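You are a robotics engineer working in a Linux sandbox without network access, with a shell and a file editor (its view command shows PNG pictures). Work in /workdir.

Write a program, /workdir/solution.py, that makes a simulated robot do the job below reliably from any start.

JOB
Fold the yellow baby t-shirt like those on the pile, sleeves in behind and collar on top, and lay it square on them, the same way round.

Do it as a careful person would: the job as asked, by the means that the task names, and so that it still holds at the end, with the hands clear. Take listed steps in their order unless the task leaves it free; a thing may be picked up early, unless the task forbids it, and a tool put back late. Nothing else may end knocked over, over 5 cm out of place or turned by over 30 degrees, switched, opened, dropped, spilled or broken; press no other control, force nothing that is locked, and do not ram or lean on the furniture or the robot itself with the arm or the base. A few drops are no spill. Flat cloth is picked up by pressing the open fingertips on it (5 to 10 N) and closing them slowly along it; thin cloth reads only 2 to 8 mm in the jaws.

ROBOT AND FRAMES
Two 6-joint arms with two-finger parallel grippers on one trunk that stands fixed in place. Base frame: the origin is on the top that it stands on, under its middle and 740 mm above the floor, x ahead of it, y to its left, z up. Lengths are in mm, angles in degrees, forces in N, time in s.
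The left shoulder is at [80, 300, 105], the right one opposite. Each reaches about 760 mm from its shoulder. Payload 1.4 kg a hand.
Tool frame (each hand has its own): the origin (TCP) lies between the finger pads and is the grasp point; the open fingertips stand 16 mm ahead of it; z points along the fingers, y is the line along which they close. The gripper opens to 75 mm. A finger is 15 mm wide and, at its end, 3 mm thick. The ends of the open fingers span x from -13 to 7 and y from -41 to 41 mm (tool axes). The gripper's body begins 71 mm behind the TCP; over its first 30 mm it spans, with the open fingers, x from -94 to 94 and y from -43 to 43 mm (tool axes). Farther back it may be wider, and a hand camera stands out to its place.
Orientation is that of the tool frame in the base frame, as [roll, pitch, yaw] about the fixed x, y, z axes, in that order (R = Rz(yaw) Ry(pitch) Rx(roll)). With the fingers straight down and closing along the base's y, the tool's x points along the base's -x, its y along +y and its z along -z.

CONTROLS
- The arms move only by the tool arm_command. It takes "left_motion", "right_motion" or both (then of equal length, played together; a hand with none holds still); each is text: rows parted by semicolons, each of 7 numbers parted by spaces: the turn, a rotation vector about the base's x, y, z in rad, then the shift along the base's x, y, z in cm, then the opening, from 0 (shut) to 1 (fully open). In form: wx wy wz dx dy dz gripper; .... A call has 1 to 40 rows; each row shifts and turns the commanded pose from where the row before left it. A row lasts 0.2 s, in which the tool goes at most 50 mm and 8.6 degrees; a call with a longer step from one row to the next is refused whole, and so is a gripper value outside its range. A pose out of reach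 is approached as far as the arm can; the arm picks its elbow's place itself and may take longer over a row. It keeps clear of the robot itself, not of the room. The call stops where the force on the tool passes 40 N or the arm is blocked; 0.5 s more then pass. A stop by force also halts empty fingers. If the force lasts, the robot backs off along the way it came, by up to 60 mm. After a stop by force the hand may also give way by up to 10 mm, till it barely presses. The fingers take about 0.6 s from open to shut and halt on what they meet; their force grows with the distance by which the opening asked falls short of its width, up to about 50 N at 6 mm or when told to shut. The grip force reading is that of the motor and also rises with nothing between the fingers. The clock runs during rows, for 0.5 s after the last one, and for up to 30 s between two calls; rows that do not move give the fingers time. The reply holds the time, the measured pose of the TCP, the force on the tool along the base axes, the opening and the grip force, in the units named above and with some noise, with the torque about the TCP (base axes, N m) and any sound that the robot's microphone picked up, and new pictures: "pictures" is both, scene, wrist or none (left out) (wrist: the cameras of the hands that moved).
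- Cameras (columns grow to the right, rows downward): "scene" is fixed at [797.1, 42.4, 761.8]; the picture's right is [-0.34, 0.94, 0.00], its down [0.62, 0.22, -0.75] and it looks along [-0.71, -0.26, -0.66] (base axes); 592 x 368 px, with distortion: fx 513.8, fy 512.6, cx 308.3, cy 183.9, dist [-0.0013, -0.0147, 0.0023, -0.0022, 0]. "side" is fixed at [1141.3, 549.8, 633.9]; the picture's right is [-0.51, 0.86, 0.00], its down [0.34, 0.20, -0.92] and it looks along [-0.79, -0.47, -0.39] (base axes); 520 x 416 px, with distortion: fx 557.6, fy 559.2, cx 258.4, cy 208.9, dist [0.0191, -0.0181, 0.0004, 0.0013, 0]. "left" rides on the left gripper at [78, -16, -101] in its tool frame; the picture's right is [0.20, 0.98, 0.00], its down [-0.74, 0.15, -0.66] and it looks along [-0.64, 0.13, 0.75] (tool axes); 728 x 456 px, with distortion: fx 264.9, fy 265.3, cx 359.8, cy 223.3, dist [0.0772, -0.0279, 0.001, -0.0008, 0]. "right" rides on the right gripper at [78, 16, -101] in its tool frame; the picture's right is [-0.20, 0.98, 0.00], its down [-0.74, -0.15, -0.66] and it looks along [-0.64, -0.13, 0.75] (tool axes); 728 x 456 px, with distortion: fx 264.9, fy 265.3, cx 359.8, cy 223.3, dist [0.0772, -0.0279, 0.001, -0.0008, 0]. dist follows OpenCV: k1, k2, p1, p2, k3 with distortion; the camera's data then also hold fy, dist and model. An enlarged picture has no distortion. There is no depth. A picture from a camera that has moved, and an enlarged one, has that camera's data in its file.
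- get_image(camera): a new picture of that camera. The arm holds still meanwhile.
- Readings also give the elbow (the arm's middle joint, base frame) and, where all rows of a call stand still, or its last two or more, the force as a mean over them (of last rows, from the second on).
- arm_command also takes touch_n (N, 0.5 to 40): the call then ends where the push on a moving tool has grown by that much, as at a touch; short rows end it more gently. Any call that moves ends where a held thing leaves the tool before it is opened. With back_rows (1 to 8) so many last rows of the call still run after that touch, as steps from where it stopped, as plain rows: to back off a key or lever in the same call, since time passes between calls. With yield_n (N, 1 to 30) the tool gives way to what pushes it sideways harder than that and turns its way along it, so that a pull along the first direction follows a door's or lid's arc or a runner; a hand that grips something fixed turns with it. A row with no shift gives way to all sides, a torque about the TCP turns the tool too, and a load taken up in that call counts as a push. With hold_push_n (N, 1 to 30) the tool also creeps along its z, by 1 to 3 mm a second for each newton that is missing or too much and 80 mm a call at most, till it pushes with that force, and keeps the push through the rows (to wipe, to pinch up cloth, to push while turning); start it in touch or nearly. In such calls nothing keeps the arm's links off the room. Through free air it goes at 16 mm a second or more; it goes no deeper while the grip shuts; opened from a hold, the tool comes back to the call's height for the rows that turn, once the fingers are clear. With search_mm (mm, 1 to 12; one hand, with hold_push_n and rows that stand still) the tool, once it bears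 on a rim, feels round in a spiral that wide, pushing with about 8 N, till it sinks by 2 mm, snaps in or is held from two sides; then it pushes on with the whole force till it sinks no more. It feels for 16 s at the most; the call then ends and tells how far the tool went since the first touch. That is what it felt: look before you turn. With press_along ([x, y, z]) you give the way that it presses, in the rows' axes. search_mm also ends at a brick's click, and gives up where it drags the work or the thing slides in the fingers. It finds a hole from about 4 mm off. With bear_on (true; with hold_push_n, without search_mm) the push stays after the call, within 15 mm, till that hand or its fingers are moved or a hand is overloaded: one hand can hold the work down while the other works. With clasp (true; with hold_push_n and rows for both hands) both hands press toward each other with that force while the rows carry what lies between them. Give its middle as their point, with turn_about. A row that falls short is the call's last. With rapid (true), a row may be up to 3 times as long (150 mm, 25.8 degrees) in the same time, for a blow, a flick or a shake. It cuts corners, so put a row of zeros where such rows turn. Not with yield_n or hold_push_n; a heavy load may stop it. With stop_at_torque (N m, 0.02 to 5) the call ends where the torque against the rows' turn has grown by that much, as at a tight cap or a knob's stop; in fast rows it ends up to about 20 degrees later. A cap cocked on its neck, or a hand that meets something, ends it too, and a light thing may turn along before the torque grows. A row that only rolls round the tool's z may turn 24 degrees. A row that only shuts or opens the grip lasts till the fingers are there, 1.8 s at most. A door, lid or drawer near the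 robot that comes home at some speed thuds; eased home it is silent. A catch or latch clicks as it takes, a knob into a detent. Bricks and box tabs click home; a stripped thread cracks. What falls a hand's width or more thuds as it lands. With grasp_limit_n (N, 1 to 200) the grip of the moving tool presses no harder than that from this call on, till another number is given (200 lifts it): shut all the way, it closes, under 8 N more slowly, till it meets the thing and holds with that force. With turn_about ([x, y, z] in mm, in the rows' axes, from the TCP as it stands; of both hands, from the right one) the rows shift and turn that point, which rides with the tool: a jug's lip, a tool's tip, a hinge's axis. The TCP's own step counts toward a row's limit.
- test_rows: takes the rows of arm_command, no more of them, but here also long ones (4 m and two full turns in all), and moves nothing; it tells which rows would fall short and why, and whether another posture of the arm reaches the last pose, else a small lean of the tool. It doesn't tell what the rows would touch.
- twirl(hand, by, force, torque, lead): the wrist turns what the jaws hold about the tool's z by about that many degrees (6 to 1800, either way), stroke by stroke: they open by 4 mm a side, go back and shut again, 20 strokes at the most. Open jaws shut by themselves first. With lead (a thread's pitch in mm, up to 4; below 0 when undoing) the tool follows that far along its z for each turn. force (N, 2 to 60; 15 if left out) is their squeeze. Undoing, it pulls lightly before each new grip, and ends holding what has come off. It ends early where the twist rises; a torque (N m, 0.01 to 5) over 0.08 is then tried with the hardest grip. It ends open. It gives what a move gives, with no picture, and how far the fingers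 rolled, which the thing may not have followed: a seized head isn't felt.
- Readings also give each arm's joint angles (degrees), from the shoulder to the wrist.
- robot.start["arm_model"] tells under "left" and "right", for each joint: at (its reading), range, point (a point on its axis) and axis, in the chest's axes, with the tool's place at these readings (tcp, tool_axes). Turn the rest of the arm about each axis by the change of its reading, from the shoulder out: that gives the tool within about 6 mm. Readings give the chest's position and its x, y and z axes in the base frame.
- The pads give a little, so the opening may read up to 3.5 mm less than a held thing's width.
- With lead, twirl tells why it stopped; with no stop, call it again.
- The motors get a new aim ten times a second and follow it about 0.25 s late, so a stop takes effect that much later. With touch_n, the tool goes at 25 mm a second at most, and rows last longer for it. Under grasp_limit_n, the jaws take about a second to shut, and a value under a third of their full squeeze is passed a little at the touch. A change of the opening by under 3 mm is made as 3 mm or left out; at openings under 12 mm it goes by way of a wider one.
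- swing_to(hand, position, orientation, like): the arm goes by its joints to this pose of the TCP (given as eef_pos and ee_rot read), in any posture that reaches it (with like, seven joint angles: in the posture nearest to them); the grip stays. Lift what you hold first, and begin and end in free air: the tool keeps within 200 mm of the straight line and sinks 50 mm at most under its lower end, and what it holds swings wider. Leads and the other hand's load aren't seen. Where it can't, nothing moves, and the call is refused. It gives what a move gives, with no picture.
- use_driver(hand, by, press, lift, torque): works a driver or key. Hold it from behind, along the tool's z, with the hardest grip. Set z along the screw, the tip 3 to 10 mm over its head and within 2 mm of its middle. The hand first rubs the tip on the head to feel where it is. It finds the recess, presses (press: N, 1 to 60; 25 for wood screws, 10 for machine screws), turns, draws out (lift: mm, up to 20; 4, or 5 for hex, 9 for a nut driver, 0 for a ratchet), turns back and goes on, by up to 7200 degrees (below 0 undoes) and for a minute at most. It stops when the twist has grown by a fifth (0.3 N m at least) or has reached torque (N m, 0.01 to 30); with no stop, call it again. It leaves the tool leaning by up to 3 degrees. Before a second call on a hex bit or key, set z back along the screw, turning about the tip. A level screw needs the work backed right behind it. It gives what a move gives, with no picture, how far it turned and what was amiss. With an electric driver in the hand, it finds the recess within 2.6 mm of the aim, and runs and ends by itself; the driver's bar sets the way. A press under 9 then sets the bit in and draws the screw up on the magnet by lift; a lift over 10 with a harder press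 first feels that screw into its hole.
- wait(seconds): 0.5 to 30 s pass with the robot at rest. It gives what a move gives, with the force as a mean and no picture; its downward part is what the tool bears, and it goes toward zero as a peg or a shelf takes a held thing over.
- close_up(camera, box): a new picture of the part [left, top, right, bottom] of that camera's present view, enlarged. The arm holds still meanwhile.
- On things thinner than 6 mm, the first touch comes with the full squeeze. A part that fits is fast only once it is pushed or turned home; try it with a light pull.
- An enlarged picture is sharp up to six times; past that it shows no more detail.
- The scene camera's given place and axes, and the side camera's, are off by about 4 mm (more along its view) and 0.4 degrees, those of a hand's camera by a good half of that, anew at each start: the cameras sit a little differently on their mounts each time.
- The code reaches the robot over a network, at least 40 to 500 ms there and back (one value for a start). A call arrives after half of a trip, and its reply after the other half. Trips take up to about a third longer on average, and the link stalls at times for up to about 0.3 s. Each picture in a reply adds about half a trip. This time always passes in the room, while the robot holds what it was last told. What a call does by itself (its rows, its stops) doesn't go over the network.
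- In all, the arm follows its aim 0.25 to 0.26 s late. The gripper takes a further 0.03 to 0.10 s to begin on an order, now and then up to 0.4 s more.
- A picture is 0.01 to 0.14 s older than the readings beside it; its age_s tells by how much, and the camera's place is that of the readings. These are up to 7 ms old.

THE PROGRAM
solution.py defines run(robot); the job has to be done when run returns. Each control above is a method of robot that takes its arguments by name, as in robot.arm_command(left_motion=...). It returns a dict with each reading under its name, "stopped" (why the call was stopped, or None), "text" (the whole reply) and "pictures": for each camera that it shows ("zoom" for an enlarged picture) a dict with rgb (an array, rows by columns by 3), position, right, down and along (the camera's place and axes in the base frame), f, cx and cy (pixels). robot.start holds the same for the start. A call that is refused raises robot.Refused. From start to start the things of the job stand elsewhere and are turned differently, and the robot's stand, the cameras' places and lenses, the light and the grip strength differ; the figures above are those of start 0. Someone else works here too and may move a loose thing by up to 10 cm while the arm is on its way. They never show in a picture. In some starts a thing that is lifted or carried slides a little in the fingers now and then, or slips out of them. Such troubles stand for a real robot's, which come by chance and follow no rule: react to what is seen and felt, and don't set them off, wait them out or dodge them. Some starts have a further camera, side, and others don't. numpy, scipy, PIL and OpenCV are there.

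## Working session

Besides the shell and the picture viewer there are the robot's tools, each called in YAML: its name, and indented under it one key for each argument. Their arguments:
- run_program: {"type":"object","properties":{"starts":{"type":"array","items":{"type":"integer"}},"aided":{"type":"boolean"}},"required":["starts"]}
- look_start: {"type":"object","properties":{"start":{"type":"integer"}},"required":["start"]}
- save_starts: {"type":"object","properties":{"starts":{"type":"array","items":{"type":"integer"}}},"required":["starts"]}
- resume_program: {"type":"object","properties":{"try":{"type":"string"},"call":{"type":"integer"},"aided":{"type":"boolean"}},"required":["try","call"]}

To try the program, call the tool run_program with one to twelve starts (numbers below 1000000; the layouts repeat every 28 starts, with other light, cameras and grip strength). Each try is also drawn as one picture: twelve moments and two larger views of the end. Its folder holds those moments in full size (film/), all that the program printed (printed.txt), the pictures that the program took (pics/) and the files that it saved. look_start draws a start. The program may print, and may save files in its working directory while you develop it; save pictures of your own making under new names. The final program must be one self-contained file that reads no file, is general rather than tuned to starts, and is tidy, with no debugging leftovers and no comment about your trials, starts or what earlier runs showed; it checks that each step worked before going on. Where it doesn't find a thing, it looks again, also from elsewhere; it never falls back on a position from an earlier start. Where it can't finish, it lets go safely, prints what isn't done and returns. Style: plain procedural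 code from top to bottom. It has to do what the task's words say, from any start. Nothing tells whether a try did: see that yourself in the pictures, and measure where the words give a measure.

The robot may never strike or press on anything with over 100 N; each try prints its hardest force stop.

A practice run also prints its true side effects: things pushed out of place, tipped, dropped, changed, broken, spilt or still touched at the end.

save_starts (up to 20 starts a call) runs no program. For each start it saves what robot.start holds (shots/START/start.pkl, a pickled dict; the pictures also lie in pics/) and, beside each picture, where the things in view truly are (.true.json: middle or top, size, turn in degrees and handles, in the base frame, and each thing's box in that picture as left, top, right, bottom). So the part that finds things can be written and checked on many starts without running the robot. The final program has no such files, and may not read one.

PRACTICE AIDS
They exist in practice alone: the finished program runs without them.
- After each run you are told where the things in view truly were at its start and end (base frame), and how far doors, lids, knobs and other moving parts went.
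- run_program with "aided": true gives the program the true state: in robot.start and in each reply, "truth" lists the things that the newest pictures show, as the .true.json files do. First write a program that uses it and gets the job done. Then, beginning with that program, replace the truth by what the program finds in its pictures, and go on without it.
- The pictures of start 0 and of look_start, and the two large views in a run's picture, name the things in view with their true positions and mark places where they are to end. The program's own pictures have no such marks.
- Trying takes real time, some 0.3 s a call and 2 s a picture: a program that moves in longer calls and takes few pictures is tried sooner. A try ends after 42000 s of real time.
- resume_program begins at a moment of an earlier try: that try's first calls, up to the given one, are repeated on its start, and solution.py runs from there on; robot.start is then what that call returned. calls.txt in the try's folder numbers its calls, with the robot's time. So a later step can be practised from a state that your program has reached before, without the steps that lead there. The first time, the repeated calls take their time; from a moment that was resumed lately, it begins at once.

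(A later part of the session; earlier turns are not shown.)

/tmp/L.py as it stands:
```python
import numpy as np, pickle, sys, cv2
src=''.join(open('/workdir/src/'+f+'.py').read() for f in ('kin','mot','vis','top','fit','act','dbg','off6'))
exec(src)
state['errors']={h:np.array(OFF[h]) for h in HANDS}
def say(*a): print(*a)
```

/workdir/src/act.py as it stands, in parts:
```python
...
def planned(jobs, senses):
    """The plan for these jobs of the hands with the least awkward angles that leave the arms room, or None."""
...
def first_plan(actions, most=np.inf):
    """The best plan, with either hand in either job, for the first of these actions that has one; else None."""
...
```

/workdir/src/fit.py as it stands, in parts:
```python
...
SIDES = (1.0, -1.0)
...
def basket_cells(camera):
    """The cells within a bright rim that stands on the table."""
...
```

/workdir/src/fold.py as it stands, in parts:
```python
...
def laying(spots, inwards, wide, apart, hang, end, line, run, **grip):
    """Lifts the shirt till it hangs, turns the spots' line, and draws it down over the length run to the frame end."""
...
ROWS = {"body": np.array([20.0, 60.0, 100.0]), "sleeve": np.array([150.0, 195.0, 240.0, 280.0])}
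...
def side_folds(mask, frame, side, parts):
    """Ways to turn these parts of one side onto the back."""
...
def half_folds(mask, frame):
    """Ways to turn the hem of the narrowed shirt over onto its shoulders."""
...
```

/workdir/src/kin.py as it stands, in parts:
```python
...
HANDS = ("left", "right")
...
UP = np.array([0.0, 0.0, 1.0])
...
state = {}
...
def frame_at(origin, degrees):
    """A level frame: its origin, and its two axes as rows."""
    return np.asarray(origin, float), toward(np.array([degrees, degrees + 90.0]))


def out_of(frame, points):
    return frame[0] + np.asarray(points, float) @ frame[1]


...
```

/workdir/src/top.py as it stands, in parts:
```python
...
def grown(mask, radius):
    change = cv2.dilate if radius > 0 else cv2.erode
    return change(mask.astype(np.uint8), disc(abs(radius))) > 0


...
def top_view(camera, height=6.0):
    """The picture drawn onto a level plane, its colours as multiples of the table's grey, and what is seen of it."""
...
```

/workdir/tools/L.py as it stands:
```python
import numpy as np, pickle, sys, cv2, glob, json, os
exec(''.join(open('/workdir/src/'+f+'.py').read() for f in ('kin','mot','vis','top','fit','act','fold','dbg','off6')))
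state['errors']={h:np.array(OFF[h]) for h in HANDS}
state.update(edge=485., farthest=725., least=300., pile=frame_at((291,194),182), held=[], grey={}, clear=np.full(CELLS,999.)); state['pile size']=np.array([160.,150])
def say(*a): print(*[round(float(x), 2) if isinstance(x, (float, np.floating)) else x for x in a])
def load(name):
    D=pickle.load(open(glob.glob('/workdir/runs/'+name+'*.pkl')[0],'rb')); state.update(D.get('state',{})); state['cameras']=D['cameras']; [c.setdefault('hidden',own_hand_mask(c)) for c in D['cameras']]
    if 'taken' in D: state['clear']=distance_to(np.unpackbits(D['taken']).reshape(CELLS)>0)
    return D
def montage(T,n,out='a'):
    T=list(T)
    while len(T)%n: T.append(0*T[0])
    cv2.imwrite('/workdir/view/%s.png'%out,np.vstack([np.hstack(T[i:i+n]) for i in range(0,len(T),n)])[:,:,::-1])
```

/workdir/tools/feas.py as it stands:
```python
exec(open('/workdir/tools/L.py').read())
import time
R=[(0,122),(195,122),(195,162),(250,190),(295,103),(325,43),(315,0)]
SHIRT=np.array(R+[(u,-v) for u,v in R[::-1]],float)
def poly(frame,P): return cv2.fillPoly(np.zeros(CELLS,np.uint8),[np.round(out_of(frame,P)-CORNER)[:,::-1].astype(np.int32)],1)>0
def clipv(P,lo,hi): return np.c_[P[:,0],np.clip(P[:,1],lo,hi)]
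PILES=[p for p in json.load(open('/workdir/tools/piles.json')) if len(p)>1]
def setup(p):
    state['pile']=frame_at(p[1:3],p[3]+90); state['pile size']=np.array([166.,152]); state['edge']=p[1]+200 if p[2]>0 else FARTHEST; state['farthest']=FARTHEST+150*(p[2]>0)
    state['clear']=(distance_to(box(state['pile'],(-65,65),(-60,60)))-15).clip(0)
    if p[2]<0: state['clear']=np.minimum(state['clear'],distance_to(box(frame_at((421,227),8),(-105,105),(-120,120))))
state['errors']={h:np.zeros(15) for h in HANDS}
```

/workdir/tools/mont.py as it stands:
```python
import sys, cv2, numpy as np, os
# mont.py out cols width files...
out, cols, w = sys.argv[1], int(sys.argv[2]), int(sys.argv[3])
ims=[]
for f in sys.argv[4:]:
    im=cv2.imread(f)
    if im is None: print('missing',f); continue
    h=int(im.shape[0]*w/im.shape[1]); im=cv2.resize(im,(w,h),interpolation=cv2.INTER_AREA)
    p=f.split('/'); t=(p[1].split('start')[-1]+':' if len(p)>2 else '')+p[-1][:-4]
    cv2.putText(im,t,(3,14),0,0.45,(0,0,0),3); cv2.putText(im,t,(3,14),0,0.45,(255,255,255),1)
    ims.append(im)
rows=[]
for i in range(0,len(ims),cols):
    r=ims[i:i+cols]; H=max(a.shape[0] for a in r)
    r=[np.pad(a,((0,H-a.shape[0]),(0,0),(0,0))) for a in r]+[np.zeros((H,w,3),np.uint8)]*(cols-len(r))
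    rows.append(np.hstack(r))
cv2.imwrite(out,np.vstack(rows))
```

View /workdir/view/a.png

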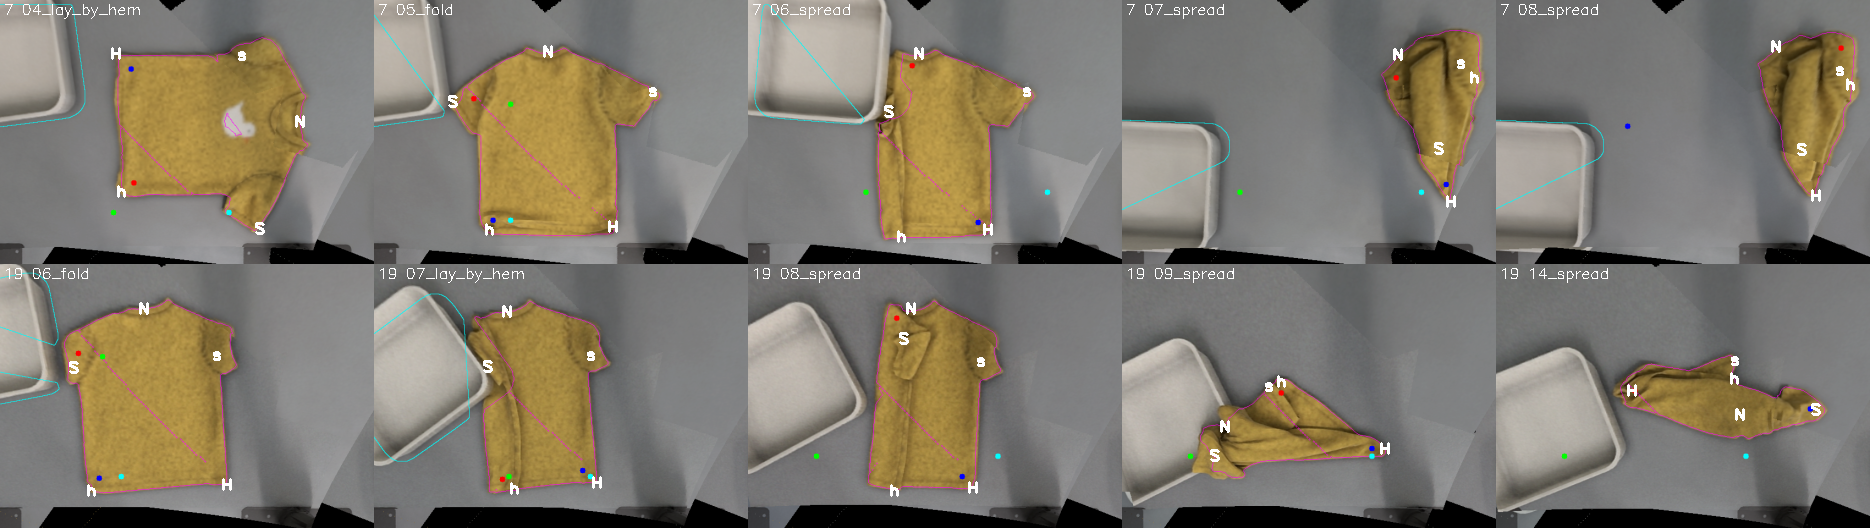

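```bash
cd /workdir
cat > /tmp/f4.py <<'E'
exec(open('/workdir/tools/feas.py').read())
from multiprocessing import Pool
state.update(pile=frame_at((300,400),180),edge=575.)
def best(jobs):
    out=''
    for hands in itertools.permutations(HANDS,2):
        ps=[p for p in (planned(dict(zip(hands,jobs)),s) for s in itertools.product(SIDES,repeat=2)) if p]
        out+='%3s '%(round(min(p['cost'] for p in ps)) if ps else '-')
    return out
def one(a):
    h,x,y=a; fr=frame_at((x,y),h); m=poly(fr,clipv(SHIRT,-165,165))
    hem=frame_at((307,21),-90); spots=out_of(hem,[(22,100),(22,-100)])
    lay=first_plan(laying(spots,[hem[1][0]]*2,202,202,303.,(out_of(fr,(18,0)),fr[1]),90.+h,run,slack=45.) for run in (368.,))
    half=first_plan(itertools.islice(half_folds(poly(fr,clipv(SHIRT,-73,73)),fr),1,2))
    return 'h%3d (%d,%4d) lay %3s | L %s| R %s| half %3s | hemL %s slvL %s'%(h,x,y,lay and round(lay['cost']) or '-',best(next(side_folds(m,fr,1.,list(ROWS)))),best(next(side_folds(m,fr,-1.,list(ROWS)))),half and round(half['cost']) or '-',out_of(fr,(26,144)),out_of(fr,(250,187)))
C=[(h,x,y) for h in (10,0,-15,-30,-45) for x in (130,165,200) for y in (-20,-55,-90)]
with Pool(2) as P:
    for o in P.imap(one,C): print(o)
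E
time OPENBLAS_NUM_THREADS=1 python3 /tmp/f4.py
```

```text
h 10 (130, -20) lay  40 | L  20  41 | R  18  14 | half  31 | hemL [131. 126.] slvL [344. 208.]
h 10 (130, -55) lay  40 | L  27  31 | R  18  19 | half  34 | hemL [131.  91.] slvL [344. 173.]
h 10 (130, -90) lay  63 | L  76  21 | R  54   - | half  35 | hemL [131.  56.] slvL [344. 138.]
h 10 (165, -20) lay  34 | L  17  25 | R  19  14 | half  45 | hemL [166. 126.] slvL [379. 208.]
h 10 (165, -55) lay  40 | L  21  16 | R  30  27 | half  49 | hemL [166.  91.] slvL [379. 173.]
h 10 (165, -90) lay  41 | L  27  26 | R  43  44 | half  46 | hemL [166.  56.] slvL [379. 138.]
h 10 (200, -20) lay  39 | L  18  17 | R  22  19 | half  73 | hemL [201. 126.] slvL [414. 208.]
h 10 (200, -55) lay  41 | L  22  21 | R  23  21 | half  54 | hemL [201.  91.] slvL [414. 173.]
h 10 (200, -90) lay  42 | L  26  24 | R   -   - | half  62 | hemL [201.  56.] slvL [414. 138.]
h  0 (130, -20) lay  66 | L  17  25 | R  31  18 | half  32 | hemL [156. 124.] slvL [380. 167.]
h  0 (130, -55) lay  52 | L  25  23 | R  34  26 | half  28 | hemL [156.  89.] slvL [380. 132.]
h  0 (130, -90) lay  60 | L  41  26 | R   -   - | half  65 | hemL [156.  54.] slvL [380.  97.]
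h  0 (165, -20) lay  48 | L  14  23 | R  33  16 | half  36 | hemL [191. 124.] slvL [415. 167.]
h  0 (165, -55) lay  40 | L  18  27 | R  23  18 | half  39 | hemL [191.  89.] slvL [415. 132.]
h  0 (165, -90) lay  46 | L  20  28 | R   -   - | half  37 | hemL [191.  54.] slvL [415.  97.]
h  0 (200, -20) lay  37 | L  15  22 | R  18  16 | half  41 | hemL [226. 124.] slvL [450. 167.]
h  0 (200, -55) lay  38 | L  14  21 | R  32  32 | half  62 | hemL [226.  89.] slvL [450. 132.]
h  0 (200, -90) lay  43 | L  16  17 | R   -   - | half  54 | hemL [226.  54.] slvL [450.  97.]
h-15 (130, -20) lay  37 | L  13  30 | R   -  18 | half  40 | hemL [192. 112.] slvL [420.  96.]
h-15 (130, -55) lay  64 | L  16  28 | R   -   - | half  80 | hemL [192.  77.] slvL [420.  61.]
h-15 (130, -90) lay 183 | L  15  30 | R   -   - | half   - | hemL [192.  42.] slvL [420.  26.]
h-15 (165, -20) lay  55 | L  14  20 | R  19  19 | half  69 | hemL [227. 112.] slvL [455.  96.]
h-15 (165, -55) lay  63 | L  12  23 | R  32  28 | half 101 | hemL [227.  77.] slvL [455.  61.]
h-15 (165, -90) lay  73 | L  12  19 | R   -   - | half   - | hemL [227.  42.] slvL [455.  26.]
h-15 (200, -20) lay  45 | L  17  19 | R  10  20 | half  86 | hemL [262. 112.] slvL [490.  96.]
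h-15 (200, -55) lay  57 | L  13  21 | R  18  70 | half  79 | hemL [262.  77.] slvL [490.  61.]
h-15 (200, -90) lay  57 | L  12  36 | R   -   - | half  78 | hemL [262.  42.] slvL [490.  26.]
h-30 (130, -20) lay  39 | L  17  31 | R   -  79 | half  93 | hemL [225.  92.] slvL [440.  17.]
h-30 (130, -55) lay  64 | L  19  43 | R   -   - | half  91 | hemL [225.  57.] slvL [440. -18.]
h-30 (130, -90) lay  90 | L  11  22 | R   -   - | half 154 | hemL [225.  22.] slvL [440. -53.]
h-30 (165, -20) lay  40 | L  12  47 | R  17  69 | half  85 | hemL [260.  92.] slvL [475.  17.]
h-30 (165, -55) lay  54 | L  10  44 | R   -  70 | half  96 | hemL [260.  57.] slvL [475. -18.]
h-30 (165, -90) lay  81 | L   9  51 | R   -   - | half 150 | hemL [260.  22.] slvL [475. -53.]
h-30 (200, -20) lay  43 | L  14  64 | R  13  57 | half 126 | hemL [295.  92.] slvL [510.  17.]
h-30 (200, -55) lay  69 | L  12  98 | R  20 124 | half 152 | hemL [295.  57.] slvL [510. -18.]
h-30 (200, -90) lay 114 | L  11  51 | R   -   - | half 169 | hemL [295.  22.] slvL [510. -53.]
h-45 (130, -20) lay  57 | L   9   - | R  65   - | half 161 | hemL [250.  63.] slvL [439. -65.]
h-45 (130, -55) lay   - | L  12  61 | R   -   - | half 157 | hemL [250.  28.] slvL [ 439. -100.]
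h-45 (130, -90) lay   - | L  12  75 | R   -   - | half 240 | hemL [250.  -7.] slvL [ 439. -135.]
h-45 (165, -20) lay  49 | L   9   - | R  45   - | half 163 | hemL [285.  63.] slvL [474. -65.]
h-45 (165, -55) lay  61 | L   8   - | R   -   - | half 181 | hemL [285.  28.] slvL [ 474. -100.]
h-45 (165, -90) lay 152 | L   8  74 | R   -   - | half 209 | hemL [285.  -7.] slvL [ 474. -135.]
h-45 (200, -20) lay  59 | L  11   - | R  13   - | half 203 | hemL [320.  63.] slvL [509. -65.]
h-45 (200, -55) lay  70 | L  10   - | R   -   - | half 242 | hemL [320.  28.] slvL [ 509. -100.]
h-45 (200, -90) lay   - | L  10  76 | R   -   - | half 255 | hemL [320.  -7.] slvL [ 509. -135.]
real	1m32.398s
user	2m57.719s
sys	0m2.543s
```

```bash
cd /workdir; ls runs/021_start6 runs/020_start6 runs/019_start6| head -70; python3 tools/mont.py view/a.png 4 480 $(ls runs/020_start6/top*.png | tail -4) $(ls runs/021_start6/top*.png | head -4)
```

```text
runs/019_start6:
calls.txt
film
film.png
log.txt
pics
printed.txt
replies.txt
solution.py
top01_turn.pkl
top01_turn.png
top02_hem.pkl
top02_hem.png
top03_side.pkl
top03_side.png
top04_side.pkl
top04_side.png
top05_half.pkl
top05_half.png
top06_half.pkl
top06_half.png
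top07_half.pkl
top07_half.png
top08_end.pkl
top08_end.png

runs/020_start6:
calls.txt
film
film.png
log.txt
pics
printed.txt
replies.txt
solution.py
top01_turn.pkl
top01_turn.png
top02_hem.pkl
top02_hem.png
top03_side.pkl
top03_side.png
top04_side.pkl
top04_side.png
top05_half.pkl
top05_half.png
top06_half.pkl
top06_half.png
top07_half.pkl
top07_half.png
top08_transfer.pkl
top08_transfer.png
top09_end.pkl
top09_end.png

runs/021_start6:
calls.txt
film
film.png
log.txt
pics
printed.txt
replies.txt
solution.py
top01_side.pkl
top01_side.png
top02_side.pkl
top02_side.png
top03_half.pkl
top03_half.png
top04_half.pkl
```

View /workdir/view/a.png

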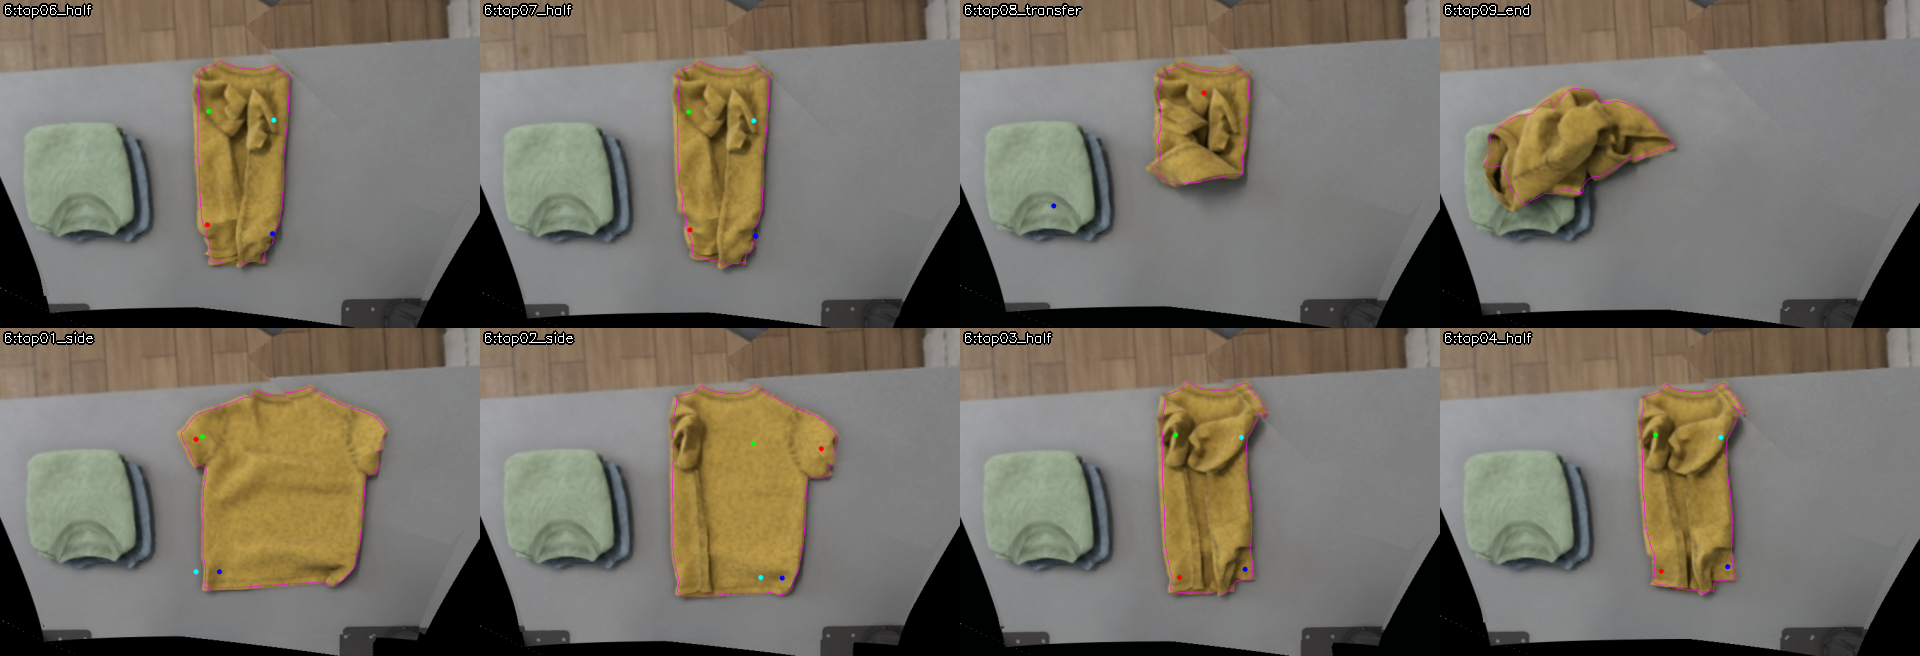

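```bash
cd /workdir; cat > /tmp/b1.py <<'E'
exec(open('/workdir/tools/L.py').read())
T=[]
for name in ('053_start7/top01','053_start7/top05','053_start19/top06','053_start14/top03','053_start1/top02','053_start0/top02'):
    D=load(name)
    for c in D['cameras'][:4]:
        if (c['hand']=='left')!=(state['pile'][0][1]<0): continue
        rgb,seen=top_view(c,52.); m=basket_cells(c); im=np.clip(rgb*125,0,255).astype(np.uint8); im[m&~grown(m,-2)]=(255,0,255)
        im=im[100:700,700:1200] if c['hand']=='left' else im[:600,:500]
        T.append(cv2.resize(im[::-1,::-1],None,fx=0.6,fy=0.6,interpolation=cv2.INTER_AREA))
montage(T,6)
import json
print([t for t in json.load(open('/workdir/shots/7/pics/000_scene.true.json'))['things'] if 'basket' in t['name']])
E
python3 /tmp/b1.py
```

```text
[{'name': 'shallow wash basket', 'centre': [421.0, 227.0, 28.0], 'size': [240.0, 210.0, 55.0], 'yaw': -82.0, 'tilt': 0, 'foot_top_z': [0.0, 55.0], 'box': [131, 147, 258, 233]}]
```

View /workdir/view/a.png

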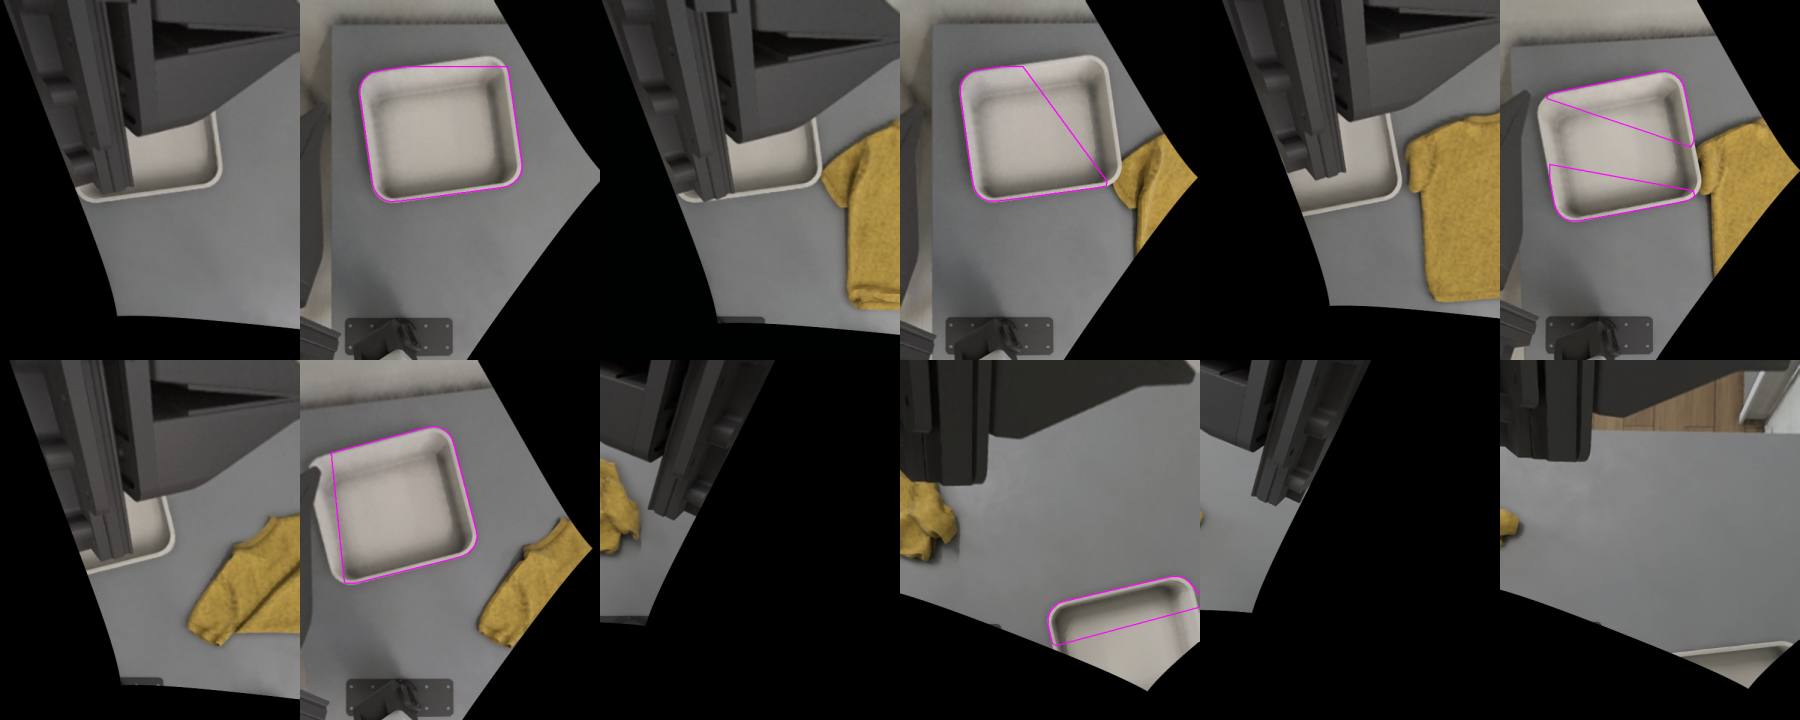

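```bash
cd /workdir; ls; wc -l src/*; cat build.sh
```

```text
__pycache__
build.sh
old
pics
runs
shots
solution.py
src
start0
tools
view
  212 src/act.py
   47 src/dbg.py
    8 src/e23.py
    9 src/e24.py
  141 src/fit.py
  350 src/fold.py
  182 src/kin.py
   18 src/main0.py
  136 src/mot.py
    1 src/off6.py
    6 src/res.py
   96 src/top.py
  129 src/vis.py
 1335 total
#!/bin/bash
# build.sh part... : solution.py = library + parts
cd /workdir; (cd src; cat kin.py mot.py vis.py top.py fit.py act.py fold.py dbg.py "$@") > solution.py
```

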